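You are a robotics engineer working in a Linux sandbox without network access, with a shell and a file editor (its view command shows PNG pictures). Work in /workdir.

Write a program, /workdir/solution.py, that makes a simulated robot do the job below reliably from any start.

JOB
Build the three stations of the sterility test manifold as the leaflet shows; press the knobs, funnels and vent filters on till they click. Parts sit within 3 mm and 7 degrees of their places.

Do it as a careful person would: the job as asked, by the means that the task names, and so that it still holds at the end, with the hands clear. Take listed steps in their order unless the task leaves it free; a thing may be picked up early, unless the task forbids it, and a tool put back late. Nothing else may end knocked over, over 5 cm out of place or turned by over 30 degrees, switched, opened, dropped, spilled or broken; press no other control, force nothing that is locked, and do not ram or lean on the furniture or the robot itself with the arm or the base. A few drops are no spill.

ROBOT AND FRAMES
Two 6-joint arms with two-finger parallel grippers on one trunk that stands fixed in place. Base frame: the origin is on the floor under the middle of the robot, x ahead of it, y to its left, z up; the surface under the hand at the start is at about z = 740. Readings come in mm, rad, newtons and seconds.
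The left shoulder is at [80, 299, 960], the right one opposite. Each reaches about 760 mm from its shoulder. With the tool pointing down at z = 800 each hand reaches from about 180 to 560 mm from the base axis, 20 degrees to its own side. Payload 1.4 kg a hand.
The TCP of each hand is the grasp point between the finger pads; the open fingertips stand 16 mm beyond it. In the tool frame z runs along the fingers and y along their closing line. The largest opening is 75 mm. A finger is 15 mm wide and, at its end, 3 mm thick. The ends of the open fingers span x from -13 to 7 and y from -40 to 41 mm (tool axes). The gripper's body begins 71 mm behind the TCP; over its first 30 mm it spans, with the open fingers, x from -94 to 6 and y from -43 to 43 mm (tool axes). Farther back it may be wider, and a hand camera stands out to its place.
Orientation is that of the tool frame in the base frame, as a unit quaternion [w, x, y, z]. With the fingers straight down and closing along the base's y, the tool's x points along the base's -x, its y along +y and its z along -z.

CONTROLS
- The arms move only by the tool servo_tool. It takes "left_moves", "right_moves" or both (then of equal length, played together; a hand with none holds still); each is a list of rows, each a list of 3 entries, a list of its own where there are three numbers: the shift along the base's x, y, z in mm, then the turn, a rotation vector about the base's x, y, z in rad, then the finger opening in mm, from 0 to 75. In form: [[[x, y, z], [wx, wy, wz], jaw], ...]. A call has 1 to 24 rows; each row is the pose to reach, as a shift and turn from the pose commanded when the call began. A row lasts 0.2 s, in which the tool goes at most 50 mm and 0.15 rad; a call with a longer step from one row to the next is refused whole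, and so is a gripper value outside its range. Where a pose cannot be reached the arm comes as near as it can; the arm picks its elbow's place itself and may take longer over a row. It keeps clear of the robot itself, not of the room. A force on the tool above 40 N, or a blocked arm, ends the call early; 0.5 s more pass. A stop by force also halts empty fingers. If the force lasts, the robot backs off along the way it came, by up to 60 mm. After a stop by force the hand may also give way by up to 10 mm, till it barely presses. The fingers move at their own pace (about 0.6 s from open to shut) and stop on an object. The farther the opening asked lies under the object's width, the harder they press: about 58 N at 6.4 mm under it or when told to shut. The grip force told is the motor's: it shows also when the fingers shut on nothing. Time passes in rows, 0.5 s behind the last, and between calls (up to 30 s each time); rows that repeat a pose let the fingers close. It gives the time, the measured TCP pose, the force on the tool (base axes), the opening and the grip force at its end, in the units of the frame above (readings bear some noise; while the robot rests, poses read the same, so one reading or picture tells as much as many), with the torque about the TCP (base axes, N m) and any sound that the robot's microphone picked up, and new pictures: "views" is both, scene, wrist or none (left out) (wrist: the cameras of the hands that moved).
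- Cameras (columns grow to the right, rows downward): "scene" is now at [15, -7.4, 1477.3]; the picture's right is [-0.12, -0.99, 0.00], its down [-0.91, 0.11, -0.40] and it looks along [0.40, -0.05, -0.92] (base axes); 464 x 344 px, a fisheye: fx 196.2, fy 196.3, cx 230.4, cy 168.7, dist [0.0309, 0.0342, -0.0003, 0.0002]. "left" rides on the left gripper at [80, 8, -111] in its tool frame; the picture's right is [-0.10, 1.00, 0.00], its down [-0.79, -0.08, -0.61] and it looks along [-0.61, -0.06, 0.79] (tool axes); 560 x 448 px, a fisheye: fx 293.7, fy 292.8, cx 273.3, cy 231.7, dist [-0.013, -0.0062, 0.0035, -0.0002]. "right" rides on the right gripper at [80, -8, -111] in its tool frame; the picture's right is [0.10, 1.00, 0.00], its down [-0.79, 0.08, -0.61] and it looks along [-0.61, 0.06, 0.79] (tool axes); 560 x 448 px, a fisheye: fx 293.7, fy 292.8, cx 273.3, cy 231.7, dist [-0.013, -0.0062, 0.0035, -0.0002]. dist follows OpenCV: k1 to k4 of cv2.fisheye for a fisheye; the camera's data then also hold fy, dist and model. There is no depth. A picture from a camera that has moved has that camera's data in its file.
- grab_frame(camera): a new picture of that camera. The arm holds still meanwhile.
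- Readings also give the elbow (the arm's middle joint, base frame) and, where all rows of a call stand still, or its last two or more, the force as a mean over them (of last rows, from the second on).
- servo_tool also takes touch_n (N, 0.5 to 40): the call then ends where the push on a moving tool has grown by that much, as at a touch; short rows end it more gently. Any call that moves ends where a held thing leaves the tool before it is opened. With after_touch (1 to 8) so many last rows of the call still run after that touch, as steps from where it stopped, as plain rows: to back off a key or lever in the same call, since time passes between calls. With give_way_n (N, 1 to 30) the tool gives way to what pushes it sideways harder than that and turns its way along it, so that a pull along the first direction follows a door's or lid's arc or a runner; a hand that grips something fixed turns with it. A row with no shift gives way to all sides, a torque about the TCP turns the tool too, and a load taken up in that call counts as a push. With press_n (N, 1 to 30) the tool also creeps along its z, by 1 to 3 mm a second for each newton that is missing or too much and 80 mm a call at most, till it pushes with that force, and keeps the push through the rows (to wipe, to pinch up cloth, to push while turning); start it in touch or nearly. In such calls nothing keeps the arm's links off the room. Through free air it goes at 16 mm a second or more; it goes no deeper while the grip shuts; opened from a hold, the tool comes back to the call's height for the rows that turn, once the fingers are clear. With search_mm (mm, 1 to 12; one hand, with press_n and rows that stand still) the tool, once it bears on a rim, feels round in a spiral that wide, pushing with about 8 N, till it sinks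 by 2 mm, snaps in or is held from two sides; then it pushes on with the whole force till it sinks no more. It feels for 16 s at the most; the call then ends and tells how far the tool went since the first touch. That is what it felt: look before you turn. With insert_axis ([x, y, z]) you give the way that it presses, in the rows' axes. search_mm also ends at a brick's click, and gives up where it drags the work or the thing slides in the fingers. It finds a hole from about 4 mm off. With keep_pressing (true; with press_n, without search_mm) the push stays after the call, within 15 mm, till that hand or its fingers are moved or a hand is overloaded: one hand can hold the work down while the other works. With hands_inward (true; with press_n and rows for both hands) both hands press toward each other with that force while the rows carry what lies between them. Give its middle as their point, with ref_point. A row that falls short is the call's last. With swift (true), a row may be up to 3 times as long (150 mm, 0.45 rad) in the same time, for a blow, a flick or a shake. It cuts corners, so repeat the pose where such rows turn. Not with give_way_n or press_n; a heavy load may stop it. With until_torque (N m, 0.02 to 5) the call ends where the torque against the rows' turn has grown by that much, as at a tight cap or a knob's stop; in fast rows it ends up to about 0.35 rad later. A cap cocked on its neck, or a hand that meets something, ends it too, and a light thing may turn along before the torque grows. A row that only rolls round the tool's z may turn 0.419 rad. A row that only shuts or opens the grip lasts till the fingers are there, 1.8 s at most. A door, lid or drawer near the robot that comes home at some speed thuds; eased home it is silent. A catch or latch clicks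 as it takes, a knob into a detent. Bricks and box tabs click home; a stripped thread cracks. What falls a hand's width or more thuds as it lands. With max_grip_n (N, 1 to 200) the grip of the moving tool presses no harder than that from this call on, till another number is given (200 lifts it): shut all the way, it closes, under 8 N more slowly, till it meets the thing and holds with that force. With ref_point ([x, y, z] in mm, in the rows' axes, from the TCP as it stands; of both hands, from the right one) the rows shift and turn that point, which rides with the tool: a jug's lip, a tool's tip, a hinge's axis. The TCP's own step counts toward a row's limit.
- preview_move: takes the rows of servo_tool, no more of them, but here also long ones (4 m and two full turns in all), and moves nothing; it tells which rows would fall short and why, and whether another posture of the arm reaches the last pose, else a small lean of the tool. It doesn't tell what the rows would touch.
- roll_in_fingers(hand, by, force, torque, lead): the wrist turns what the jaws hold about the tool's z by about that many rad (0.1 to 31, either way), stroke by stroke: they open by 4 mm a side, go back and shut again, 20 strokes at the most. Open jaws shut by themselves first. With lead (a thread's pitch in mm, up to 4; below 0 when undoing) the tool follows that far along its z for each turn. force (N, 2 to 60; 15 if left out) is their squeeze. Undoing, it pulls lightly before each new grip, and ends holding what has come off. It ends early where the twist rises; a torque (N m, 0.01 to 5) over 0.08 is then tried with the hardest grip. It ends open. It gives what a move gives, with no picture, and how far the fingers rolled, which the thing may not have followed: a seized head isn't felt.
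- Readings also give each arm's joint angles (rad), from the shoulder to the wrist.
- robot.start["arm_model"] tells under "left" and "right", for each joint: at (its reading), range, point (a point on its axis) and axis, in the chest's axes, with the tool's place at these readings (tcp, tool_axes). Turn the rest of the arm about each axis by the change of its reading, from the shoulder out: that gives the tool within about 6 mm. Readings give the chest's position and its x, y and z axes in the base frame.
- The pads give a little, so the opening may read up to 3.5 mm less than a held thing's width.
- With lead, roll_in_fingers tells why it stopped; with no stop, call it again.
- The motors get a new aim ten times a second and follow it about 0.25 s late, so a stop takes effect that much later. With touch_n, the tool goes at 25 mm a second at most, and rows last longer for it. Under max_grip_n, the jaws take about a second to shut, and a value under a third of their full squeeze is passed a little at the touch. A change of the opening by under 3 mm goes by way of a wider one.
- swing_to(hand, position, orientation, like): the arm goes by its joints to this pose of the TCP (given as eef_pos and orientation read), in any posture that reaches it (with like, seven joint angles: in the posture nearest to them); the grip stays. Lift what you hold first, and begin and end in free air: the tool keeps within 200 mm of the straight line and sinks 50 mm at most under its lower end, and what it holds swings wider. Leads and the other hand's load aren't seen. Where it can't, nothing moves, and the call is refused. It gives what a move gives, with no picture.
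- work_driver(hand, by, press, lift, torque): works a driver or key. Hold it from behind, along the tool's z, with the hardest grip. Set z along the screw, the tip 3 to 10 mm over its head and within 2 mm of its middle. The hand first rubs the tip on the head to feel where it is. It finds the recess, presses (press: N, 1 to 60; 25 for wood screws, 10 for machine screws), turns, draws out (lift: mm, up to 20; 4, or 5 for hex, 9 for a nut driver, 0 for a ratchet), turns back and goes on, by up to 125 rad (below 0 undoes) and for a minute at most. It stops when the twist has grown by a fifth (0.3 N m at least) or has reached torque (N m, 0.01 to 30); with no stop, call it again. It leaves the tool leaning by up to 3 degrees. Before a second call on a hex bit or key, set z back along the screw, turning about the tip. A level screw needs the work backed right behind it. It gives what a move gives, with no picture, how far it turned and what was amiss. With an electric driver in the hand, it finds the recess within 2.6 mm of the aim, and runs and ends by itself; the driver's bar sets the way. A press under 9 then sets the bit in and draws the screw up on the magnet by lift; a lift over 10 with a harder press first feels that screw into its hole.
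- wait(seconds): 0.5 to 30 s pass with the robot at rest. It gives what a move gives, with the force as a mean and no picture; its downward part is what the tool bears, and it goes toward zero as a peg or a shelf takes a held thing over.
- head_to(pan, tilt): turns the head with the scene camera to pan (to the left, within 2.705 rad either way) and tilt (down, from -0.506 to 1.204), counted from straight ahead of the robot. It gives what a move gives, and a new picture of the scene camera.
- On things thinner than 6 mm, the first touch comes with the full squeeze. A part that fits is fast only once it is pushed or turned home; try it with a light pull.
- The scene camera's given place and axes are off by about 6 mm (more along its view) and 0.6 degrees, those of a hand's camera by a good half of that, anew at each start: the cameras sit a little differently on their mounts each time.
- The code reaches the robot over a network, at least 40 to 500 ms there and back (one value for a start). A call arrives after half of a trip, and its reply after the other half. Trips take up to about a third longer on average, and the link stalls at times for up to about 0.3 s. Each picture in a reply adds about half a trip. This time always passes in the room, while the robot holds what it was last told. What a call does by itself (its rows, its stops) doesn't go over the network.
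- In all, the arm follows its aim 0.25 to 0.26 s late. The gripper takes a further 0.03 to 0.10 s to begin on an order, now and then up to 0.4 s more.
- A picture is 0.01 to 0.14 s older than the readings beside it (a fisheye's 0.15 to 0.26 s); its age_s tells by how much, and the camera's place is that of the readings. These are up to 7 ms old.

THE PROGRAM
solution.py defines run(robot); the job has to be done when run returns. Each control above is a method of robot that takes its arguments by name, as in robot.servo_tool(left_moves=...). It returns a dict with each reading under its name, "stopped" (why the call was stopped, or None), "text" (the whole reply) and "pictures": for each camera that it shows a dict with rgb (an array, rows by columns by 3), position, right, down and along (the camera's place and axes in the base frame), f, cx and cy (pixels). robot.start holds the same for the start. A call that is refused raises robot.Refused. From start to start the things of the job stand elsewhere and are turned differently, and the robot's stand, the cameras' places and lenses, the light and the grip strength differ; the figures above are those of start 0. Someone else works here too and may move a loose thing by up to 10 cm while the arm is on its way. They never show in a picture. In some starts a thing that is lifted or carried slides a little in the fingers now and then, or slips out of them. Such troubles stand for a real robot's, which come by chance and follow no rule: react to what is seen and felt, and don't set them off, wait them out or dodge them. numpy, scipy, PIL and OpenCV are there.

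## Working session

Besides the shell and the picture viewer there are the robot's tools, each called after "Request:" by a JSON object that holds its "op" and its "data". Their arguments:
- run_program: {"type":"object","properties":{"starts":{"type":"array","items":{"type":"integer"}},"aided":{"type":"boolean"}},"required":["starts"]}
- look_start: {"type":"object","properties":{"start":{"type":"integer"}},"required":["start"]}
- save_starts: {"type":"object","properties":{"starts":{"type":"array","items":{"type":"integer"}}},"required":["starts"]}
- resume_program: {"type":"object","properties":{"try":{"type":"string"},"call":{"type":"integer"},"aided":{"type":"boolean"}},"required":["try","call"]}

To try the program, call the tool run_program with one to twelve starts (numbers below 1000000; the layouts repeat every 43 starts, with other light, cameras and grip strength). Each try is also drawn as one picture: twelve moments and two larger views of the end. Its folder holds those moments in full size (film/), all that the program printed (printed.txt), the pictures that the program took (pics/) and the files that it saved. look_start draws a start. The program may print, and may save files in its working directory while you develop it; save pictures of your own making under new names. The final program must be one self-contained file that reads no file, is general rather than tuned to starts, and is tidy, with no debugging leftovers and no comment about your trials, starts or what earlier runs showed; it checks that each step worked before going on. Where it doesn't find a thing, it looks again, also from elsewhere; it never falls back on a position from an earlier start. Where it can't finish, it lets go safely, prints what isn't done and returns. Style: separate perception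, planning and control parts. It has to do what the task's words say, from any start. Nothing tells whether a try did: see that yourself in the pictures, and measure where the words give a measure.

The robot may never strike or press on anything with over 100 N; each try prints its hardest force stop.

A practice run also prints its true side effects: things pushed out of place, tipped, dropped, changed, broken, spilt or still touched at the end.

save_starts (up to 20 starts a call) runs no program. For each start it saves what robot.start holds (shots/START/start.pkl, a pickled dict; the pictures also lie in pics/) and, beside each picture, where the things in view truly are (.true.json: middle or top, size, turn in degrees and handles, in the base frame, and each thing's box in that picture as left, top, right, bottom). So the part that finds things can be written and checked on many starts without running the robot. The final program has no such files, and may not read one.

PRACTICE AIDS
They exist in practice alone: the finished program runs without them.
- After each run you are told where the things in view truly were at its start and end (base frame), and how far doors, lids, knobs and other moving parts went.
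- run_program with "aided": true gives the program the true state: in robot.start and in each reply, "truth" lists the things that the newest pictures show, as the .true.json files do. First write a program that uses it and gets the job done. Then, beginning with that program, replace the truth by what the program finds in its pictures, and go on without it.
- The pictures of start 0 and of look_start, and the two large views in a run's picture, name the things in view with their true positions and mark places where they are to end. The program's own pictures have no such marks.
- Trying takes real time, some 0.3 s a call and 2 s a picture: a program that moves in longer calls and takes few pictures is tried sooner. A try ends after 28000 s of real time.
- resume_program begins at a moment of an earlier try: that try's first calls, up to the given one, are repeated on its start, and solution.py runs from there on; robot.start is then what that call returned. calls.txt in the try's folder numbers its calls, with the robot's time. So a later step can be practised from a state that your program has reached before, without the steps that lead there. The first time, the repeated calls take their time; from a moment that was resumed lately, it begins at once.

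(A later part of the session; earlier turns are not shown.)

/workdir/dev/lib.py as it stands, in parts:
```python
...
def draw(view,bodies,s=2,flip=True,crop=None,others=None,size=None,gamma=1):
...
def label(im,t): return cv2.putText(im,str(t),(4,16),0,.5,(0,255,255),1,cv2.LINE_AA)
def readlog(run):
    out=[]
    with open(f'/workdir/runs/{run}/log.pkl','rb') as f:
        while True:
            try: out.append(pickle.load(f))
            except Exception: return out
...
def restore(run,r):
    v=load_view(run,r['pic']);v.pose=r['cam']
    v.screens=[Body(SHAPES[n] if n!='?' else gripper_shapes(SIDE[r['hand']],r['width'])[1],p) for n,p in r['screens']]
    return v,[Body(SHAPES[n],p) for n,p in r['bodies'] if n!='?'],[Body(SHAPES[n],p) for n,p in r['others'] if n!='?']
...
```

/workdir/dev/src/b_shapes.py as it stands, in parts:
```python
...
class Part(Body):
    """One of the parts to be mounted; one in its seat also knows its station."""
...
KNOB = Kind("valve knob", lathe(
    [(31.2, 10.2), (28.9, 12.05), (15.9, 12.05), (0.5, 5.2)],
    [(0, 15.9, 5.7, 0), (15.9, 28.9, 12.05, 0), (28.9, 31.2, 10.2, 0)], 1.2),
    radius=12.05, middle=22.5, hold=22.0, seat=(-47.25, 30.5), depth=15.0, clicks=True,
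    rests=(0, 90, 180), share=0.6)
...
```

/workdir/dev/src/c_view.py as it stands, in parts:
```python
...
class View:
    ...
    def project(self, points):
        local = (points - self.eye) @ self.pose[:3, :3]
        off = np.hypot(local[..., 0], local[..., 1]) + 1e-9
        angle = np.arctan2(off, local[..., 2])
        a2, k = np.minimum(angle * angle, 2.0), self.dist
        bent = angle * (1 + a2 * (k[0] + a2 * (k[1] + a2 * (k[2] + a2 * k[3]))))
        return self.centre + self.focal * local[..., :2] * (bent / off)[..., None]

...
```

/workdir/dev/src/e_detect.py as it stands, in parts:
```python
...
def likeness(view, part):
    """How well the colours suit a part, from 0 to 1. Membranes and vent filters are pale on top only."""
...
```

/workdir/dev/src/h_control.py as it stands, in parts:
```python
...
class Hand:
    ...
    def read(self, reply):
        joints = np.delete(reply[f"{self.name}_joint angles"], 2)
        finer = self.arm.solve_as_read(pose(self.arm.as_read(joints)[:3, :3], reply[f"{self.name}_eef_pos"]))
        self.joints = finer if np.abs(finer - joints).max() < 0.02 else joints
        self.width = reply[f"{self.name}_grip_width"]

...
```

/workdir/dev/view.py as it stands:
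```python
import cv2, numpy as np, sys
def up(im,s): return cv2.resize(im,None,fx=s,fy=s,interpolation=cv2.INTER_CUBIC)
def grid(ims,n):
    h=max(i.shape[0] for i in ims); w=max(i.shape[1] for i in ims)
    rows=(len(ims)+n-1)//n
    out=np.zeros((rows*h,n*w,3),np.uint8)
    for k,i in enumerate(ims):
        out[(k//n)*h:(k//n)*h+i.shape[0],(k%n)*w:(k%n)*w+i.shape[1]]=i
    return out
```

```bash
cd /workdir/dev; sed -n 14,90p src/c_view.py; cat lib.py sh.py p1.py
```

```text
        self.centre = np.array([picture["cx"], picture["cy"]], float)
        self.dist = np.array(picture["dist"], float)
        u, _, vt = np.linalg.svd(np.c_[picture["right"], picture["down"], picture["along"]])
        self.pose = pose(u @ vt, picture["position"])
        self.arm, self.joints, self.tints, self.screens = None, None, None, []
        red, green, blue = cv2.split(255 * (self.rgb.astype(np.float32) / 255) ** 0.7)
        self.tones = cv2.merge([cv2.GaussianBlur(0.3 * red + 0.59 * green + 0.11 * blue, (0, 0), 0.6),
                                cv2.GaussianBlur(0.6 * (red - green), (0, 0), 0.9),
                                cv2.GaussianBlur(0.6 * blue - 0.3 * (red + green), (0, 0), 0.9)])
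        self._ridges = {}

    @property
    def eye(self):
        return self.pose[:3, 3]

    def project(self, points):
        local = (points - self.eye) @ self.pose[:3, :3]
        off = np.hypot(local[..., 0], local[..., 1]) + 1e-9
        angle = np.arctan2(off, local[..., 2])
        a2, k = np.minimum(angle * angle, 2.0), self.dist
        bent = angle * (1 + a2 * (k[0] + a2 * (k[1] + a2 * (k[2] + a2 * k[3]))))
        return self.centre + self.focal * local[..., :2] * (bent / off)[..., None]

    def rays(self, pixels):
        flat = (np.asarray(pixels, float) - self.centre) / self.focal
        bent = norm(flat) + 1e-9
        angle, k = bent, self.dist
        for _ in range(8):
            a2 = np.minimum(angle * angle, 2.0)
            angle = bent / (1 + a2 * (k[0] + a2 * (k[1] + a2 * (k[2] + a2 * k[3]))))
        local = np.concatenate([flat * (np.sin(angle) / bent)[..., None], np.cos(angle)[..., None]], -1)
        return local @ self.pose[:3, :3].T

    def on_level(self, pixels, height):
        ray = self.rays(pixels)
        return self.eye + ray * ((height - self.eye[2]) / np.minimum(ray[..., 2], -1e-3))[..., None]

    def covers(self, pixels, border=4):
        rows, columns = self.rgb.shape[:2]
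        inside = (pixels >= border).all(-1) & (pixels < np.array([columns, rows]) - 1 - border).all(-1)
        return inside & (norm(pixels - [columns / 2, rows / 2]) < 0.53 * columns - border)

    def sees(self, points, bodies=(), margin=0.0):
        """Which points are in the picture and not behind the hand, what it holds, or the bodies."""
        seen = self.covers(self.project(points))
        for screen in self.screens:
            seen &= ~screen.hides(np.zeros(3), apply(inv(self.pose), points), 0.3)
        for body in bodies:
            seen &= ~body.hides(self.eye, points, margin)
        return seen

    def sample(self, image, pixels):
        pixels = np.asarray(pixels, np.float32)
        if not pixels.size:
            return np.zeros(pixels.shape[:-1] + image.shape[2:], image.dtype)
        grid = pixels.reshape(-1, pixels.shape[-2], 2)
        values = cv2.remap(image, grid, None, cv2.INTER_LINEAR, borderMode=cv2.BORDER_REPLICATE)
        return values.reshape(pixels.shape[:-1] + image.shape[2:])

    def hues(self):
        """Logarithms of red, green and blue over those of the picture's common grey."""
        rgb = cv2.GaussianBlur(self.rgb.astype(np.float32), (0, 0), 1) + 4
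        few = rgb[::6, ::6].reshape(-1, 3)
        greys = few[(few.min(1) > 0.75 * few.max(1)) & (few[:, 1] > np.percentile(few[:, 1], 45))]
        return cv2.split(np.log(rgb / np.median(greys if len(greys) else few, axis=0)))

    def ridges(self, width):
        """For each edge direction, a map of how much a pixel looks like lying near such an edge."""
        if width not in self._ridges:
            dx, dy = (cv2.Sobel(self.tones, -1, *order, scale=0.125) for order in ((1, 0), (0, 1)))
            xx, yy, xy = (cv2.GaussianBlur((a * b).sum(2), (0, 0), 0.7) for a, b in ((dx, dx), (dy, dy), (dx, dy)))
            strength = np.sqrt(np.hypot(xx - yy, 2 * xy))
            strength = np.maximum(strength - 0.7 * cv2.GaussianBlur(strength, (0, 0), 2.0) - 0.3, 0)
            strength, facing = strength / (strength + 1.5), np.arctan2(2 * xy, xx - yy)
            maps = []
            for k in range(self.BINS):
                along = strength * np.maximum(np.cos(facing - np.float32(2 * np.pi * k / self.BINS)), 0) ** 3
import glob,os
os.environ['OPENBLAS_NUM_THREADS']='1'
for _f in sorted(glob.glob('/workdir/dev/src/*.py')):
    exec(compile(open(_f).read(),_f,'exec'))
exec(open('/workdir/dev/devkit.py').read())
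from view import up, grid
np.set_printoptions(precision=2,suppress=True,linewidth=220)
def snaps(run):
    L=pickle.load(open(f'/workdir/runs/{run}/log.pkl','rb'))
    return [dict(d,cam=list(d['pictures'])[0],P=list(d['pictures'].values())[0]) for k,d in L if k=='snap']
def draw(view,bodies,s=2,flip=True,crop=None,others=None,size=None,gamma=1):
    im=up((255*(view.rgb[:,:,::-1]/255.)**gamma).astype(np.uint8),s);allp=[]
    for b in bodies:
        o=Outline(view,b,bodies if others is None else others)
        if not len(o): continue
        o.find_edges(3);m,w=o.misses(0.8);allp.append(o.pixels)
        for p,k in zip(o.pixels,w):
            cv2.circle(im,tuple(np.round(((p+.5)*s-.5)*16).astype(int)),12 if s<5 else 20,(0,255,0) if k>.5 else (0,0,255),-1,cv2.LINE_AA,4)
    if crop is not None and allp:
        p=np.vstack(allp) if crop=='all' else allp[0];c=(p.max(0)+p.min(0))/2*s;r=int(((p.max(0)-p.min(0)).max()/2+8)*s)
        im=cv2.getRectSubPix(im,(2*r,2*r),tuple(map(float,c)))
    if size: im=cv2.resize(im,(size,size*im.shape[0]//im.shape[1]),interpolation=cv2.INTER_AREA)
    return im[::-1,::-1].copy() if flip else im
def label(im,t): return cv2.putText(im,str(t),(4,16),0,.5,(0,255,255),1,cv2.LINE_AA)
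def readlog(run):
    out=[]
    with open(f'/workdir/runs/{run}/log.pkl','rb') as f:
        while True:
            try: out.append(pickle.load(f))
            except Exception: return out
_PICS={}
def picmap(run):
    if run not in _PICS:
        fs=sorted([f for f in glob.glob(f'/workdir/runs/{run}/pics/*.png') if '/000_' not in f],key=lambda f:int(os.path.basename(f).split('_')[0]))
        _PICS[run]=dict(zip([r[1] for r in readlog(run) if r[0]=='call' and r[2] in ('grab_frame','head_to')],fs))
    return _PICS[run]
def load_pic(run,n):
    f=picmap(run)[n];P=json.load(open(f[:-4]+'.json'));P['rgb']=cv2.imread(f)[:,:,::-1];return P
def load_view(run,n):
    v=View(load_pic(run,n));v.number=n;return v
SHAPES={**{k.name:k.shape for k in KINDS},'manifold':MANIFOLD,**{n+' board':b for n,b in BOARDS.items()}}
def restore(run,r):
    v=load_view(run,r['pic']);v.pose=r['cam']
    v.screens=[Body(SHAPES[n] if n!='?' else gripper_shapes(SIDE[r['hand']],r['width'])[1],p) for n,p in r['screens']]
    return v,[Body(SHAPES[n],p) for n,p in r['bodies'] if n!='?'],[Body(SHAPES[n],p) for n,p in r['others'] if n!='?']
SV=[1,4,6,8,12,15,16,17,18,20,23,27]
def all_truth(run):
    T=[]
    for r in readlog(run):
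        if r[0]=='call':
            for t in r[4].get('truth',[]): T=[o for o in T if o['name']!=t['name'] or norm(np.subtract(o['centre'],t['centre']))>15]+[t]
    return T
KN={k.name:k for k in KINDS}
def make_world(state):
    A,B,S,P,*M=state;arms={n:Arm(n) for n in SIDE};w=World(list(arms.values()))
    for a,x in zip(w.arms,A): a.errors,a.camera=x
    for b,p in zip(w.landmarks,B): b.pose=p
    w.scenery=[Body(Shape(hulls=h) if k else LEAFLET,p) for k,(h,p) in enumerate(S)];w.loose=[Part(KN[n],p) for n,p in P];w.mounted=[(KN[n],s) for n,s in (M[0] if M else [])]
    return w,arms
exec(open('lib.py').read())
# usage: sh.py [c] run:pic ... ; draws all fits of those pictures
ims=[];crop='c' in sys.argv
for a in sys.argv[1:]:
    if ':' not in a: continue
    run,ns=a.split(':');L=readlog(run)
    for n in map(int,ns.split(',')):
        R=[r[1] for r in L if r[0]=='fit' and r[1]['pic']==n and r[1]['who']!='fit_camera']
        if not R: ims.append(label(load_view(run,n).rgb[::-1,::-1,::-1].copy(),n));continue
        v,B,O=restore(run,R[-1]);v.screens=v.screens[:1];allB=[b for r in R[::-1] for b in restore(run,r)[1]]
        if crop: ims+=[label(draw(v,allB,6,crop=1,size=300,gamma=.7),f'{n} {R[-1]["score"]:.2f}')]
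        else: ims.append(label(draw(v,allB,2,size=560),n))
cv2.imwrite('../v/a.png',grid(ims,4 if crop else 3 if len(ims)>4 else 2))
exec(open('lib.py').read())
_n=note
def note(*a):
    if 'no clear' in str(a[0]): print('[NOPATH %.0f]'%a[1],end='')
def simulate(w):
    P=Planner(w);J={a:a.solve_as_read(pose(facing(a.side*50*DEG,0),(270,a.side*540,980))) for a in w.arms}
    for n in range(30):
        kind=w.next_kind()
        if not kind: break
        parts=[p for p in w.loose if p.kind is kind];c=P.picking(parts,w.arms) if parts else Choice()
        if c.cost==np.inf:
            print(f'\n  STUCK {kind.name}',[(p.centre.round(),round(p.tilt/DEG)) for p in parts]);
            if parts: w.loose.remove(parts[0])
            w.mounted.append((kind,w.free_seats(kind)[0].station));continue
        a=c.arm;j=a.solve(backed_off(c.tool,APPROACH));find_path(a,J[a],j,hand_balls(opening_for(kind)),P.obstacles())
        grip=inv(c.tool)@c.part.pose;w.loose.remove(c.part);d=P.delivery(a,kind,grip,True)
        if d.cost==np.inf: print('NOPLACE');break
        J[a]=a.solve(shifted(d.tool,(40+kind.depth)*UP));find_path(a,a.solve(shifted(c.tool,35*UP)),J[a],np.vstack([hand_balls(2*kind.radius),load_balls(kind,grip)]),P.obstacles())
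        sl=lambda t:round(angle_between(-t[:3,2],UP)/DEG)
        print(f"{kind.name.split()[-1 if kind is not VENT else 0][:2]}{a.name[0].upper()}{c.cost:.0f}"+(f"(t{c.part.tilt/DEG:.0f} s{sl(c.tool)}>{sl(d.tool)})" if c.cost>4 else '')+('' if d.part.station is not None else f'STOP{d.part.centre[:2].round()}t{d.part.tilt/DEG:.0f}'),end=' ')
        if d.part.station is None: w.loose.append(d.part)
        else: w.mounted.append((kind,d.part.station))
if __name__=='__main__':
  for s in sys.argv[1:]:
    t0=time.time();print('start',s,end=': ');simulate(make_world(pickle.load(open(f'/tmp/world{s}.pkl','rb')))[0]);print(round(time.time()-t0),'s')
```

```bash
cd /workdir/runs; grep -v "register\|held pic" 011_start0/dbg.txt | cut -c1-170 | head -150
```

```text
[3 7s] overview [(0.52, array([471.61,  19.72, 738.05])), (0.63, array([418.2 , 286.03, 739.52])), (0.59, array([ 418.57, -271.38,  739.27])), (0.76, array([600.88,  10.5
[5 14s] fingers left 0.72 [-1.13  0.47  3.97  0.18 -0.04 -0.07]
[19 44s] fingers right 0.75 [ 0.36  2.42 -3.5  -0.28 -0.04  0.1 ]
[30 68s] found filter base ['[529. 194. 770.] t3 s0.61 e10.0', '[291. 254. 770.] t1 s0.60 e8.9', '[252. 402. 764.] t1 s0.61 e8.8']
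[30 68s] found membrane disc ['[588. 339. 748.] t3 s0.62 e8.3', '[553. 266. 751.] t13 s0.59 e8.2', '[331. 125. 748.] t1 s0.58 e7.4']
[30 68s] found vent filter ['[ 273. -398.  754.] t5 s0.59 e7.7', '[ 336. -153.  754.] t2 s0.57 e7.3', '[247.  10. 754.] t6 s0.55 e5.9']
[30 68s] found filter funnel ['[ 474. -317.  780.] t1 s0.71 e14.1', '[ 404. -409.  779.] t10 s0.63 e12.2', '[ 241. -184.  774.] t0 s0.66 e10.2']
[30 68s] found funnel lid ['[ 590. -276.  751.] t1 s0.60 e9.1', '[ 329. -228.  758.] t1 s0.61 e8.8', '[257. -82. 752.] t1 s0.59 e8.1']
[30 68s] found valve knob ['[357. 340. 769.] t2 s0.68 e10.4', '[428. 379. 769.] t1 s0.68 e9.6', '[336. -53. 763.] t1 s0.66 e9.4']
[30 68s] ===== fetch valve knob 0.8 right [336.06 -52.84 740.56] [0.74 0.54 2.01 0.31 1.6  0.07]
[32 100s]   refit vent filter pic 32 score 0.76 like 0.96 n 209 tilt 1.2 [ 336.5  -153.41  740.43] [-0.18  0.29 -0.58  1.04  0.01  0.02]
[32 100s]   refit vent filter pic 32 score 0.68 like 0.97 n 210 tilt 0.4 [246.9   12.46 738.25] [ 1.71  2.01 -2.68  0.32 -6.31 -0.04]
[32 100s]   refit valve knob pic 32 score 0.68 like 1.00 n 170 tilt 1.4 [334.66 -53.59 740.79] [-1.4  -0.75  0.23 -0.97  2.31 -0.02]
[32 100s]   replan valve knob 0.9 right [334.66 -53.59 740.79] [0.73 0.56 1.97 0.37 1.58 0.07]
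[35 104s]   refit valve knob pic 35 score 0.63 like 1.00 n 167 tilt 1.7 [335.28 -55.11 739.8 ] [ 0.62 -1.52 -0.99 -0.29  0.26  0.  ]
[36 105s]   take miss [-0.44  0.87 -0.51]
[37 107s]   closed 22.4 24.1
[38 108s] ===== deliver 0.8 -85.0 [497.36 -76.21 770.5 ] [0.47 0.9  1.22 0.75 1.58 0.02] slant 15
[42 113s]   stage1 off [-1.75  3.3   0.76] tilt 0.3
[44 115s]   stage2 off [-0.55 -0.3  -2.96] tilt 0.6
[45 117s]   entered [ 0.96 -0.79 14.24] of 15.0 force [ 0.6  0.6 -3.1]
[46 118s]   NUDGED [-1.8   0.23  5.36]
[48 119s]   ON RIM? [-1.8   0.08  3.58]
[49 121s]   slid [-1.85  0.37  1.68] force [-0.1  0.2  0.5]
[50 122s]    EXTRA {'heard': 'snap'}
[50 122s]   pressed 8 [-2.29  0.68 -0.81] force [-0.2  0.  -7.8]
[54 127s]   refit valve knob pic 54 score 0.66 like 1.00 n 173 tilt 0.9 [496.7  -75.97 771.19] [-0.49 -0.18  0.69 -0.32  0.8  -0.  ]
[54 127s]   CHECK valve knob home True clicked True
[54 127s] ===== fetch valve knob 0.9 left [428.17 379.46 746.42] [-0.19  0.53  1.98  0.34  1.62  0.02]
[57 135s]   refit valve knob pic 57 score 0.67 like 1.00 n 168 tilt 0.5 [357.43 341.24 745.42] [-0.24  1.26 -1.13  1.3   0.94  0.01]
[57 135s]   refit valve knob pic 57 score 0.63 like 1.00 n 173 tilt 1.8 [427.43 379.08 746.17] [-0.74 -0.37 -0.26 -2.14  0.88  0.04]
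[57 135s]   replan valve knob 1.0 left [427.43 379.08 746.17] [-0.2   0.55  1.95  0.37  1.58  0.01]
[60 138s]   refit valve knob pic 60 score 0.63 like 1.00 n 165 tilt 2.1 [426.59 380.31 745.61] [-0.84  1.22 -0.56  0.17  0.49 -0.01]
[61 140s]   take miss [ 0.64 -1.13  0.3 ]
[62 141s]   closed 22.4 24.1
[63 143s] ===== deliver 0.7 85.0 [524.05  92.09 770.5 ] [0.44 0.96 1.09 0.79 1.59 0.04] slant 15
[67 149s]   stage1 off [ 1.22 -0.78  0.64] tilt 0.2
[69 151s]   stage2 off [-2.4   0.59 -0.9 ] tilt 0.5
[74 156s]   stage1 off [-0.35  1.01  0.29] tilt 0.2
[76 158s]   stage2 off [-1.14  1.8  -0.44] tilt 0.5
[81 164s]   stage1 off [-0.7   2.08  0.29] tilt 0.3
[83 165s]   stage2 off [ 1.97 -0.22  4.29] tilt 0.5
[84 168s]   entered [-0.14 -0.09 10.5 ] of 15.0 force [ 0.2 -0.2 -1.3]
[85 170s]   slid [ 0.15 -0.05  0.61] force [ 0.5 -0.4 -2.8]
[86 171s]    EXTRA {'heard': 'snap'}
[86 171s]   pressed 8 [-0.3   0.11 -1.62] force [-0.1  0.  -8.7]
[90 176s]   refit valve knob pic 90 score 0.68 like 1.00 n 167 tilt 1.6 [523.12  92.49 770.77] [-0.4   0.13  0.27  0.56  1.55  0.  ]
[90 176s]   CHECK valve knob home True clicked True
[90 176s] ===== fetch valve knob 1.3 left [357.43 341.24 745.42] [-0.16  0.24  2.46  0.06  1.38 -0.54]
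[92 180s]   refit filter base pic 92 score 0.69 like 1.00 n 252 tilt 0.3 [291.29 253.18 745.86] [ 0.15 -0.18  0.47  0.31  0.38 -0.  ]
[92 180s]   refit valve knob pic 92 score 0.64 like 1.00 n 167 tilt 2.0 [356.23 341.21 746.28] [-1.2  -0.03  0.86  0.06  2.21  0.02]
[92 180s]   replan valve knob 1.4 left [356.23 341.21 746.28] [-0.16  0.27  2.42  0.12  1.39 -0.54]
[95 183s]   refit valve knob pic 95 score 0.65 like 1.00 n 167 tilt 2.3 [355.66 341.1  745.48] [-0.57 -0.12 -0.8   0.41  0.17 -0.01]
[96 185s]   take miss [-0.76  0.79  0.16]
[97 186s]   closed 22.5 24.1
[98 188s] ===== deliver 0.8 0.0 [509.92   8.64 770.5 ] [ 0.6   0.94  1.15  0.62  1.57 -0.01] slant 22
[102 195s]   stage1 off [-1.23  0.07 -2.11] tilt 0.2
[104 197s]   stage2 off [-0.38  0.37  0.89] tilt 0.4
[105 199s]   entered [ 0.4   0.13 12.79] of 15.0 force [ 0.6 -0.8 -2.3]
[106 201s]   slid [-0.35 -0.12  0.44] force [ 1.1 -1.  -3.6]
[107 202s]    EXTRA {'heard': 'snap'}
[107 202s]   pressed 8 [-1.45 -0.46 -1.89] force [ 0.  -0.  -8.5]
[111 207s]   refit valve knob pic 111 score 0.67 like 1.00 n 159 tilt 1.8 [509.41   8.71 770.42] [-0.62  0.26 -0.08  0.93  1.55  0.  ]
[111 207s]   CHECK valve knob home True clicked True
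[111 207s] ===== fetch filter base 0.3 left [527.9  194.24 745.72] [0.24 0.91 1.29 0.69 1.59 0.04]
[113 210s]   refit filter base pic 113 score 0.67 like 1.00 n 253 tilt 2.0 [528.6  194.38 745.08] [ 0.7   0.14 -0.64 -0.64 -0.66  0.02]
[113 210s]   refit membrane disc pic 113 score 0.68 like 1.00 n 196 tilt 11.3 [552.23 267.24 741.76] [ 1.13  1.09 -2.1   0.08 -1.73 -0.03]
[113 210s]   replan filter base 0.4 left [528.6  194.38 745.08] [0.24 0.9  1.31 0.66 1.58 0.04]
[116 214s]   refit filter base pic 116 score 0.64 like 1.00 n 249 tilt 2.4 [528.34 193.95 745.46] [-0.26 -0.43  0.38  0.14  0.36 -0.01]
[117 215s]   take miss [-0.65  0.36  0.6 ]
[118 217s]   closed 53.3 54.9
[119 219s] ===== deliver 0.2 85.0 [467.13 101.32 772.  ] [0.48 0.72 1.52 0.59 1.6  0.07] slant 15
[123 223s]   stage1 off [-0.88  0.69  2.54] tilt 0.3
[125 225s]   stage2 off [-0.22 -0.9  -1.66] tilt 0.4
[126 228s]   entered [ 0.59 -0.39 15.05] of 20.0 force [ 0.3 -0.3 -2.5]
[127 229s]   slid [ 0.43 -0.55 -0.28] force [ 0.5 -0.4 -3.7]
[128 230s]   pressed 4 [ 0.18 -0.11 -0.67] force [-0.  -0.1 -3.9]
[132 235s]   refit filter base pic 132 score 0.64 like 1.00 n 252 tilt 0.6 [467.2  100.43 771.03] [ 0.44 -1.05 -0.97 -0.55  0.02  0.  ]
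[132 235s]   CHECK filter base home True clicked False
[132 235s] ===== fetch filter base 0.6 left [291.29 253.18 745.86] [0.24 0.13 2.58 0.22 1.78 0.86]
[134 239s]   refit filter base pic 134 score 0.64 like 1.00 n 254 tilt 0.5 [290.65 254.97 746.42] [-0.64  1.79  0.56  0.64 -0.34 -0.  ]
[134 239s]   replan filter base 0.7 left [290.65 254.97 746.42] [0.25 0.13 2.57 0.23 1.79 0.86]
[137 242s]   refit filter base pic 137 score 0.61 like 1.00 n 250 tilt 0.5 [290.27 254.52 746.34] [-0.38 -0.45 -0.08  0.05  0.34  0.  ]
[138 244s]   take miss [-0.23  0.04  0.27]
[139 245s]   closed 52.9 54.9
[140 246s] ===== deliver 0.2 0.0 [453.32  17.5  772.  ] [0.65 0.86 1.28 0.7  1.59 0.03] slant 15
[144 254s]   stage1 off [-0.68 -0.91 -0.95] tilt 0.7
[146 256s]   stage2 off [0.05 0.69 0.29] tilt 0.8
[147 258s]   entered [-0.24 -0.25 16.37] of 20.0 force [ 0.3 -0.5 -3. ]
[148 260s]   slid [-0.06 -0.36 -0.26] force [ 0.5 -0.6 -4.5]
[149 261s]   pressed 4 [-0.11 -0.63 -0.29] force [-0.   0.1 -3. ]
[153 266s]   refit filter base pic 153 score 0.65 like 1.00 n 251 tilt 0.6 [452.86  16.47 771.34] [ 0.04 -0.63 -0.66 -0.53  0.22 -0.  ]
[153 266s]   CHECK filter base home True clicked False
[153 266s] ===== fetch filter base 1.4 left [252.25 401.19 739.84] [-0.41  0.03  2.76  0.05  1.87  0.82]
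[155 272s]   refit filter base pic 155 score 0.61 like 1.00 n 253 tilt 0.3 [250.7  402.99 740.57] [-1.55  1.79  0.73  1.16  0.83 -0.  ]
[155 272s]   replan filter base 1.5 left [250.7  402.99 740.57] [-0.39  0.03  2.75  0.07  1.89  0.83]
[158 274s]   refit filter base pic 158 score 0.59 like 1.00 n 249 tilt 0.5 [250.48 402.62 740.43] [-0.22 -0.37 -0.15 -0.05  0.2   0.  ]
[159 276s]   take miss [-0.88 -0.66  0.48]
[160 278s]   closed 52.9 54.9
[161 280s] ===== deliver 0.3 -85.0 [439.18 -66.77 772.  ] [ 0.8   0.91  1.2   0.6   1.57 -0.03] slant 22
[166 290s]   stage1 off [-1.31 -1.24  0.05] tilt 0.5
[168 292s]   stage2 off [ 0.32 -0.1  -0.13] tilt 0.6
[169 294s]   entered [ 1.05  0.27 15.26] of 20.0 force [ 0.2 -0.5 -2.2]
[170 296s]   slid [1.49 0.38 0.11] force [ 0.4 -0.8 -3.5]
[171 297s]   pressed 4 [ 0.73  0.81 -0.84] force [ 0.  -0.2 -4.5]
[175 302s]   refit filter base pic 175 score 0.64 like 1.00 n 251 tilt 0.6 [439.44 -67.71 771.48] [ 0.84 -0.99 -0.52 -0.34  0.46 -0.  ]
[175 302s]   CHECK filter base home True clicked False
[175 302s] ===== fetch membrane disc 1.7 right [331.25 124.66 740.81] [ 1.    1.05  1.1   0.76  1.5  -0.28]
[180 316s]   refit membrane disc pic 180 score 0.69 like 1.00 n 211 tilt 2.1 [330.28 125.28 740.42] [-0.98  0.62 -0.38 -0.4   0.87 -0.02]
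[180 316s]   replan membrane disc 1.9 right [330.28 125.28 740.42] [ 1.01  1.06  1.08  0.78  1.49 -0.27]
[183 320s]   refit membrane disc pic 183 score 0.69 like 1.00 n 210 tilt 1.1 [330.5  125.18 740.22] [ 0.23 -0.1  -0.2   0.95 -0.39 -0.01]
[184 322s]   take miss [0.39 0.66 0.56]
[185 323s]   closed 37.7 39.0
[186 324s] ===== deliver 0.9 -85.0 [438.31 -66.83 804.5 ] [0.55 0.7  1.48 0.72 1.59 0.09] slant 14
[188 328s]   refit filter base pic 188 score 0.62 like 1.00 n 209 tilt 0.2 [439.58 -67.11 771.73] [ 0.61  0.06 -0.27  0.08 -0.19  0.  ]
[190 331s]   refit filter base pic 190 score 0.62 like 1.00 n 187 tilt 0.4 [439.66 -67.2  772.01] [ 0.47  0.06  0.01  0.34 -0.23 -0.  ]
[190 331s]   stage1 off [-0.56 -0.01  0.6 ] tilt 2.1
[192 333s]   refit filter base pic 192 score 0.63 like 1.00 n 175 tilt 0.3 [439.92 -66.96 771.84] [ 0.59  0.04 -0.16 -0.03 -0.3   0.  ]
[192 333s]   stage2 off [-1.14  2.29  1.47] tilt 2.3
[195 336s]   refit filter base pic 195 score 0.64 like 1.00 n 200 tilt 0.2 [439.94 -67.21 771.84] [ 0.53  0.02 -0.16  0.19 -0.13 -0.  ]
[197 338s]   refit filter base pic 197 score 0.63 like 1.00 n 184 tilt 0.3 [440.01 -66.92 771.82] [ 0.58  0.08 -0.18  0.19 -0.26  0.  ]
[197 338s]   stage1 off [-0.93  1.72 -1.11] tilt 0.2
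[199 340s]   refit filter base pic 199 score 0.62 like 1.00 n 181 tilt 0.3 [439.85 -66.71 771.86] [ 0.46  0.08 -0.14  0.21 -0.2  -0.  ]
[199 340s]   stage2 off [ 0.13 -0.1   1.94] tilt 0.5
[200 343s]   entered [ 0.94 -0.03  1.04] of 4.0 force [ 0.3  0.4 -2.7]
[201 344s]   slid [ 0.94 -0.03  0.94] force [ 0.6  0.6 -4.2]
[202 345s]   pressed 4 [0.54 1.63 0.45] force [-0.2  0.3 -3.5]
[206 349s]   refit filter base pic 206 score 0.52 like 0.89 n 256 tilt 0.4 [440.03 -66.33 771.92] [ 0.5   0.47 -0.08  0.26 -0.24  0.  ]
[206 349s]   refit membrane disc pic 206 score 0.71 like 1.00 n 210 tilt 2.2 [439.98 -66.57 804.2 ] [ 0.09 -0.09 -0.22 -1.02  2.32  0.01]
[206 349s]   CHECK membrane disc home True clicked False
[206 349s] ===== fetch membrane disc 1.8 left [552.23 267.24 741.76] [0.09 1.02 1.15 0.74 1.61 0.09]
[209 358s]   refit membrane disc pic 209 score 0.67 like 1.00 n 211 tilt 1.2 [588.36 340.14 738.32] [ 0.67  0.75 -2.37  0.33 -2.25  0.  ]
[209 358s]   refit membrane disc pic 209 score 0.71 like 1.00 n 195 tilt 11.6 [550.94 265.73 741.98] [-1.3  -1.51  0.22 -0.64  0.28  0.13]
[209 358s]   replan membrane disc 1.9 left [550.94 265.73 741.98] [0.08 1.02 1.15 0.74 1.6  0.09]
[212 361s]   refit membrane disc pic 212 score 0.70 like 1.00 n 211 tilt 11.1 [551.56 266.27 742.64] [ 0.62  0.55  0.66  0.11 -0.52 -0.02]
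[213 363s]   take miss [ 0.44 -1.03 -0.13]
[214 364s]   closed 37.4 39.0
[215 366s] ===== deliver 1.3 85.0 [466.21 101.46 804.5 ] [0.48 0.59 1.67 0.46 1.6  0.07] slant 22
[217 369s]   refit filter base pic 217 score 0.66 like 1.00 n 242 tilt 0.2 [466.28 100.91 771.69] [ 0.16 -0.27 -0.31 -0.15  0.16 -0.  ]
[219 371s]   refit filter base pic 219 score 0.60 like 1.00 n 190 tilt 0.3 [466.53 100.59 771.69] [ 0.44 -0.48 -0.31 -0.28 -0.15  0.  ]
[219 371s]   stage1 off [-1.56  0.51  0.32] tilt 0.9
[221 373s]   refit filter base pic 221 score 0.64 like 1.00 n 181 tilt 0.3 [466.75 100.29 771.57] [ 0.62 -0.59 -0.43 -0.19 -0.19  0.  ]
[221 373s]   stage2 off [ 0.01 -0.33 -0.14] tilt 1.7
[222 376s]   entered [ 0.09 -0.72  0.87] of 4.0 force [ 0.8 -0.6 -3.1]
[223 377s]   slid [ 0.28 -0.85  0.76] force [ 1.3 -0.8 -4.6]
[224 378s]   pressed 4 [-0.25 -0.54  0.48] force [ 0.1 -0.1 -4. ]
[228 382s]   refit filter base pic 228 score 0.53 like 0.94 n 254 tilt 0.4 [466.56 100.64 771.83] [ 0.4  -0.41 -0.17 -0.26 -0.31 -0.  ]
[228 382s]   refit membrane disc pic 228 score 0.70 like 1.00 n 180 tilt 1.3 [465.61 101.97 804.46] [-0.78  1.18  0.13  1.07  1.34 -0.  ]
[228 382s]   CHECK membrane disc home True clicked False
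[228 382s] ===== fetch membrane disc 2.3 left [588.36 340.14 738.32] [-0.06  1.14  0.93  0.8   1.62  0.15]
```

```bash
cd /workdir/runs; ls 011_start4; for s in 4 16; do echo == $s; grep "=====\|SETBACK\|CHECK\|stage2\|RIM\|pressed\|take miss" 011_start$s/dbg.txt | cut -c1-130 | tail -42; done
```

```text
calls.txt
dbg.txt
film
film.png
log.pkl
pics
printed.txt
solution.py
== 4
[234 405s]   stage2 off [3.39 2.03 8.08] tilt 0.6
[241 412s]   stage2 off [-0.22  2.38  1.26] tilt 1.1
[248 419s]   stage2 off [ 0.38 -0.26  2.58] tilt 0.4
[252 424s]   ON RIM? [-0.89 -0.61  1.65]
[254 427s]   pressed 4 [-0.9  -1.85  0.52] force [ 0.1  0.1 -3.3]
[258 431s]   CHECK membrane disc home True clicked False
[258 431s] ===== fetch membrane disc 2.9 right [240.8  265.34 740.25] [ 1.28  1.17  0.88  0.49  1.49 -0.18]
[267 451s]   take miss [ 1.26 -1.16 -4.03]
[269 454s] ===== deliver 2.3 85.0 [ 404.81 -127.01  804.5 ] [0.5  0.27 2.2  0.08 1.61 0.06] slant 29
[276 464s]   stage2 off [-0.73 -2.14 -0.96] tilt 0.6
[280 469s]   ON RIM? [ 0.43 -1.59  2.88]
[287 476s]   stage2 off [-0.06  2.72 -0.05] tilt 0.7
[294 483s]   stage2 off [ 0.66 -2.24  0.43] tilt 1.0
[298 487s]   ON RIM? [-0.04 -1.41  3.2 ]
[305 494s]   stage2 off [-0.26  3.32  0.39] tilt 0.7
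[308 497s] SETBACK the membrane disc does not go home
[308 497s] ===== deliver 2.8 85.0 [ 404.77 -126.53  804.5 ] [0.49 0.3  2.15 0.15 1.59 0.05] slant 27
[314 503s]   stage2 off [-0.95 -0.69 -1.42] tilt 1.1
[318 507s]   ON RIM? [1.56 0.11 4.58]
[325 514s]   stage2 off [0.68 0.1  0.  ] tilt 1.6
[329 519s]   ON RIM? [ 0.84 -1.28  3.47]
[336 526s]   stage2 off [1.47 1.25 1.6 ] tilt 0.5
[340 530s]   ON RIM? [0.02 0.1  4.52]
[347 537s]   stage2 off [-0.41  0.79  0.18] tilt 0.9
[351 542s]   ON RIM? [0.9  0.5  4.42]
[354 545s] SETBACK the membrane disc does not go home
[354 545s] ===== deliver 2.7 85.0 [ 404.83 -126.61  804.5 ] [0.49 0.3  2.15 0.14 1.6  0.05] slant 27
[360 551s]   stage2 off [ 0.16  0.89 -0.36] tilt 0.9
[364 556s]   ON RIM? [ 1.28 -0.5   4.33]
[371 562s]   stage2 off [2.   2.07 1.46] tilt 1.1
[378 569s]   stage2 off [ 0.37  0.6  -1.79] tilt 1.4
[382 574s]   ON RIM? [ 0.87 -0.78  4.15]
[389 580s]   stage2 off [ 0.26  1.82 -0.23] tilt 0.8
[392 584s] SETBACK the membrane disc does not go home
[392 584s] SETBACK found no place to leave the membrane disc
[392 584s] SETBACK found no place to leave the membrane disc
[392 584s] SETBACK found no place to leave the membrane disc
[392 584s] SETBACK found no place to leave the membrane disc
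[392 584s] SETBACK found no place to leave the membrane disc
[392 584s] SETBACK found no place to leave the membrane disc
[392 584s] SETBACK found no place to leave the membrane disc
[392 584s] SETBACK found no place to leave the membrane disc
== 16
[315 594s] ===== fetch membrane disc 2.0 left [356.46 449.54 739.11] [-0.45  0.47  2.19  0.21  1.58 -0.05]
[321 604s]   take miss [ 0.52 -0.78 -0.04]
[323 607s] ===== deliver 1.1 0.0 [408.86 -33.79 804.5 ] [ 0.79  0.84  1.22  0.79  1.55 -0.06] slant 15
[330 618s]   stage2 off [-0.98  0.3  -0.87] tilt 1.3
[333 623s]   pressed 4 [-1.53  0.32 -0.65] force [-0.  -0.1 -3.5]
[337 627s]   CHECK membrane disc home True clicked False
[337 627s] ===== fetch membrane disc 3.0 left [648.72 398.39 740.98] [-0.15  1.22  0.79  0.61  1.6   0.04]
[343 637s]   take miss [-2.9   1.13 -5.19]
[345 640s] ===== deliver 2.6 85.0 [491.89 -52.29 804.5 ] [0.72 0.93 1.11 0.58 1.6  0.07] slant 27
[352 650s]   stage2 off [1.67 0.03 6.  ] tilt 0.4
[356 655s]   ON RIM? [3.41 0.88 5.93]
[363 663s]   stage2 off [-1.45  1.99 -1.79] tilt 0.6
[370 670s]   stage2 off [-1.4   1.83 -1.48] tilt 0.7
[377 677s]   stage2 off [0.24 0.89 0.56] tilt 0.6
[381 682s]   ON RIM? [2.72 0.57 5.48]
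[384 685s] SETBACK the membrane disc does not go home
[384 685s] ===== deliver 3.0 85.0 [491.44 -52.33 804.5 ] [0.71 0.92 1.13 0.56 1.59 0.06] slant 28
[390 691s]   stage2 off [-0.27 -0.09 -0.92] tilt 1.2
[394 696s]   ON RIM? [ 2.11 -1.15  5.11]
[401 703s]   stage2 off [0.22 2.51 5.3 ] tilt 0.2
[408 710s]   stage2 off [-1.33  0.19 -0.72] tilt 0.7
[412 715s]   ON RIM? [1.64 0.74 5.67]
[419 722s]   stage2 off [-1.13  1.28 -1.72] tilt 0.4
[423 726s]   ON RIM? [1.85 2.04 5.04]
[426 730s] SETBACK the membrane disc does not go home
[426 730s] ===== deliver 3.0 85.0 [491.86 -51.97 804.5 ] [0.71 0.92 1.13 0.56 1.59 0.06] slant 28
[432 736s]   stage2 off [-1.4   0.34  0.42] tilt 1.0
[436 740s]   ON RIM? [3.5  0.91 6.09]
[443 747s]   stage2 off [ 1.33 -1.85  6.37] tilt 0.3
[447 753s]   ON RIM? [ 2.67 -1.46  4.01]
[454 760s]   stage2 off [-0.3   2.12  0.69] tilt 0.5
[461 768s]   stage2 off [-1.34 -0.75 -1.1 ] tilt 0.4
[465 772s]   ON RIM? [ 2.19 -0.86  5.41]
[468 775s] SETBACK the membrane disc does not go home
[468 775s] SETBACK found no place to leave the membrane disc
[468 775s] SETBACK found no place to leave the membrane disc
[468 775s] SETBACK found no place to leave the membrane disc
[468 775s] SETBACK found no place to leave the membrane disc
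[468 775s] SETBACK found no place to leave the membrane disc
[468 775s] SETBACK found no place to leave the membrane disc
[468 775s] SETBACK found no place to leave the membrane disc
[468 775s] SETBACK found no place to leave the membrane disc
```

```bash
cd /workdir/runs; ls; ls 011_start0/film | head -20; cat ../dev/exp1.py | head -60; cat ../dev/c7.py
```

```text
002_start0
004_start0
005_start0
006_start16
006_start2
006_start4
006_start7
007_start0
007_start2
008_start0
008_start43
009_start0
010_start1
010_start12
010_start15
010_start16
010_start17
010_start18
010_start20
010_start23
010_start27
010_start4
010_start6
010_start8
011_start0
011_start12
011_start16
011_start4
012_start0
012_start12
012_start16
012_start4
00_0s.png
01_20s.png
02_50s.png
03_119s.png
04_151s.png
05_193s.png
06_241s.png
07_308s.png
08_382s.png
09_525s.png
10_660s.png
11_792s.png
def run(robot):
    robot=Spy(robot);job=Job(robot);job.overview();w=job.world;h=job.hands['right'];a=h.arm
    c=w.manifold.place;r=unit((c-a.links[0])*[1,1,0]);t=np.cross(a.side*UP,r)
    P=pose(facing(np.arctan2(r[1],r[0]),15*DEG),c+110*UP)
    job.travel(h,a.solve(shifted(P,30*UP)));v=h.look();fit_camera(v,h.width);w.register(v,w.landmarks)
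    h.slide(P)
    def step(tag,tw_,n):
        for k in range(n):
            h.send([a.solve_as_read(nudged(a.as_read(h.aim),tw_))]);dump('exp',tag,h.aim,h.joints,None)
    step('z',np.r_[-.7*UP,0,0,0],22);step('t',np.r_[.5*t,0,0,0],22);step('r',np.r_[.5*r,0,0,0],22);step('p',np.r_[0,0,0,np.cross(UP,r)*.003],16)
    dice=np.random.default_rng(1)
    for mode in ('plain','dither','dither2'):
      for k in range(10):
        g=a.solve(shifted(P,dice.uniform(-3,3,3)))
        amp=np.array([9,14,10,-10,9,9])/1e3
        if mode=='plain': h.send([g,g])
        if mode=='dither': h.send([g+amp*(-1)**i*(1-i/12) for i in range(13)])
        if mode=='dither2': h.send([g+amp*(-1)**(i//2)*(1-(i//2)/8) for i in range(17)])
        v=h.look();Fit(v,spread(2,.5*DEG),[v],[w.manifold]).search();dump('exp',mode,h.aim,h.joints,twist_between(a.tool(h.joints),v.pose@inv(a.camera)))
exec(open('lib.py').read())
import re
A={n:Arm(n) for n in SIDE};D=[]
for run in sorted(sum([glob.glob(f'/workdir/runs/{a}*') for a in sys.argv[1:]],[])):
  run=os.path.basename(run);L=readlog(run);n=0
  txt=open(f'/workdir/runs/{run}/dbg.txt').read()
  ok={int(m) for m in re.findall(r'\[(\d+) \d+s\]\s+take miss',txt)}|{int(m)-1 for m in re.findall(r'\[(\d+) \d+s\]\s+stage2',txt)}
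  ok2={int(m[0]) for m in re.findall(r'\[(\d+) \d+s\]\s+entered \[.*? ([\d.]+) *\] of ([\d.]+)',txt) if float(m[2])-float(m[1])>3.5}
  for r,q in zip(L,L[1:]):
    if r[0]=='call': n=r[1]
    if r[0]=='move' and q[0]=='moved' and n in ok|ok2:
        _,h,j0,a0,aims,who=r;j1=q[1];a=A[h];p=lambda j:a.as_read(j)[:3,3]
        rr=unit((p(j1)-a.links[0])*[1,1,0]);M=np.array([rr,np.cross(a.side*UP,rr),UP])
        D.append((run[4:]+h[0],n in ok2,M@(p(a0)-p(j0)),M@(p(aims[-1])-p(j1)),M@(p(aims[-1])-p(a0))))
for key in dict.fromkeys(d[0] for d in D):
    X=np.array([np.r_[d[2],d[3]] for d in D if d[0]==key and not d[1]]);print(key,len(X),np.median(X,0),1.5*np.median(abs(X-np.median(X,0)),0))
for sec in (0,1):
  X=np.array([np.r_[d[2],d[3],d[4]] for d in D if d[1]==sec and d[3][2]>-8])
  for k in range(3):
    c=np.polyfit(X[:,k],X[:,3+k],1);print(sec,len(X),k,c,'res',np.std(X[:,3+k]-np.polyval(c,X[:,k])).round(2),'carry',np.std(X[:,3+k]-X[:,k]).round(2),'const',np.std(X[:,3+k]).round(2),X[:,3+k].mean().round(2))
```

```bash
cd /workdir/dev; python3 c7.py 011 | tail -6; rm -f ../v/a.png; cat > k3.py <<'E'
exec(open('lib.py').read())
ims=[]
for run,ns in (('011_start12',(126,270,184,132)),('011_start0',(32,57))):
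    L=readlog(run)
    for n in ns:
        R=[r[1] for r in L if r[0]=='fit' and r[1]['pic']==n and r[1]['who']=='refit' and r[1]['bodies'][0][0]=='valve knob']
        if not R: print('none',n);continue
        v,B,O=restore(run,R[-1]);c=v.project(Part(KNOB,B[0].pose).centre-5*B[0].axis)
        raw=cv2.resize(cv2.getRectSubPix(v.rgb[:,:,::-1].copy(),(80,80),tuple(map(float,c))),(320,320),interpolation=cv2.INTER_CUBIC)[::-1,::-1]
        raw=(255*(raw/255.)**.7).astype(np.uint8)
        ims+=[raw.copy(),label(draw(v,B,6,crop=1,size=320,gamma=.7),f'{n} {R[-1]["score"]:.2f} {likeness(v,Part(KNOB,B[0].pose)):.2f}')]
cv2.imwrite('../v/a.png',grid(ims,4))
E
python3 k3.py; grep -n "valve knob" ../runs/011_start4/dbg.txt | cut -c1-150 | head -30
```

```text
0 177 0 [ 0.65 -0.01] res 0.9 carry 0.98 const 1.14 -0.1
0 177 1 [ 0.68 -0.37] res 0.81 carry 0.89 const 1.13 -0.87
0 177 2 [ 0.33 -1.78] res 1.4 carry 2.22 const 1.63 -2.43
1 32 0 [ 0.61 -0.16] res 0.44 carry 0.57 const 0.71 -0.31
1 32 1 [ 0.84 -0.1 ] res 0.46 carry 0.48 const 0.77 -0.92
1 32 2 [ 1.   -0.32] res 0.68 carry 0.68 const 1.58 -2.72
none 184
none 132
45:[30 66s] found valve knob ['[286.   9. 763.] t1 s0.66 e9.4', '[559.  60. 763.] t2 s0.61 e5.1', '[615. 203. 750.] t46 s0.51 e4.6']
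46:[30 66s] ===== fetch valve knob 0.7 right [285.74   9.11 740.53] [0.97 0.67 1.75 0.53 1.59 0.11]
48:[32 98s]   refit valve knob pic 32 score 0.64 like 1.00 n 172 tilt 0.9 [285.49   8.97 740.41] [-0.25 -0.14 -0.12  0.07  0.37 -0.  ]
49:[32 98s]   replan valve knob 0.7 right [285.49   8.97 740.41] [0.97 0.66 1.76 0.52 1.58 0.11]
50:[35 101s]   refit valve knob pic 35 score 0.64 like 1.00 n 172 tilt 1.2 [285.15   8.56 740.11] [-0.34 -0.4  -0.3  -0.3   0.15  0.  ]
67:[51 120s]   refit valve knob pic 51 score 0.66 like 1.00 n 173 tilt 1.3 [ 345.78 -122.78  771.36] [-0.47 -0.28  0.86 -0.9   0.95  0.  ]
68:[51 120s]   CHECK valve knob home True clicked True
69:[51 120s] ===== fetch valve knob 1.1 left [558.78  60.97 740.11] [0.47 1.08 1.01 0.63 1.63 0.05]
70:[54 131s]   refit valve knob pic 54 score 0.05 like 0.00 n 167 tilt 1.2 [568.98  62.31 743.49] [10.2   1.34  3.38 -1.75 -0.76 -0.03]
71:[54 131s] found valve knob ['[623.  86. 755.] t67 s0.60 e4.6']
72:[54 131s] SETBACK things have moved round the valve knob
73:[54 131s] ===== fetch valve knob 4.0 left [629.78 196.23 734.46] [ 0.15  1.    1.27  0.32  1.45 -0.22]
74:[56 134s]   refit valve knob pic 56 score 0.41 like 1.00 n 136 tilt 45.7 [622.25 198.81 741.43] [-7.53  2.58  6.97 -0.46  0.36 -0.58]
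75:[56 134s] found valve knob ['[613. 203. 753.] t92 s0.62 e4.8']
76:[56 134s]   refit valve knob pic 56 score 0.58 like 1.00 n 177 tilt 66.8 [643.39  94.6  745.51] [ 0.93  0.12 -0.3   0.06  0.47  0.56]
77:[56 134s]   replan valve knob 11.6 left [635.61 201.36 753.82] [ 0.17  0.89  1.57 -0.04  1.59  0.14]
78:[58 138s]   refit valve knob pic 58 score 0.56 like 1.00 n 174 tilt 66.8 [642.14  94.9  745.7 ] [-1.25  0.3   0.19  0.38  0.11  0.91]
79:[58 138s]   refit valve knob pic 58 score 0.58 like 1.00 n 172 tilt 91.2 [634.97 200.07 753.22] [-0.64 -1.29 -0.6   0.06  0.89  0.17]
80:[58 138s]   replan valve knob 10.4 left [634.97 200.07 753.22] [ 0.18  0.9   1.55 -0.01  1.6   0.14]
81:[61 143s]   refit valve knob pic 61 score 0.60 like 1.00 n 170 tilt 91.0 [634.73 200.18 752.55] [-0.24  0.11 -0.67  0.01  0.17  0.03]
98:[79 172s]   refit valve knob pic 79 score 0.60 like 1.00 n 169 tilt 1.1 [357.49  47.75 768.15] [ 0.54  0.49 -2.35  0.67 -0.83 -0.  ]
99:[79 172s]   CHECK valve knob home False clicked True
100:[79 172s] ===== fetch valve knob 5.3 left [642.14  94.9  745.7 ] [0.5  1.17 0.99 0.42 2.18 0.77]
101:[82 181s]   refit valve knob pic 82 score 0.63 like 1.00 n 131 tilt 66.7 [644.57  97.88 745.91] [ 2.43  2.98  0.21 -1.02 -0.25 -2.41]
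102:[82 181s]   replan valve knob 5.7 left [644.57  97.88 745.91] [0.48 1.12 1.09 0.32 2.13 0.74]
103:[85 184s]   refit valve knob pic 85 score 0.45 like 1.00 n 139 tilt 67.3 [645.42  98.23 746.56] [ 0.85  0.35  0.66  0.2  -0.65 -0.14]
121:[103 214s]   refit valve knob pic 103 score 0.63 like 1.00 n 140 tilt 0.7 [350.88 -38.25 769.64] [-0.36 -0.54 -0.86  0.29  0.64  0.  ]
122:[103 214s]   CHECK valve knob home True clicked True
```

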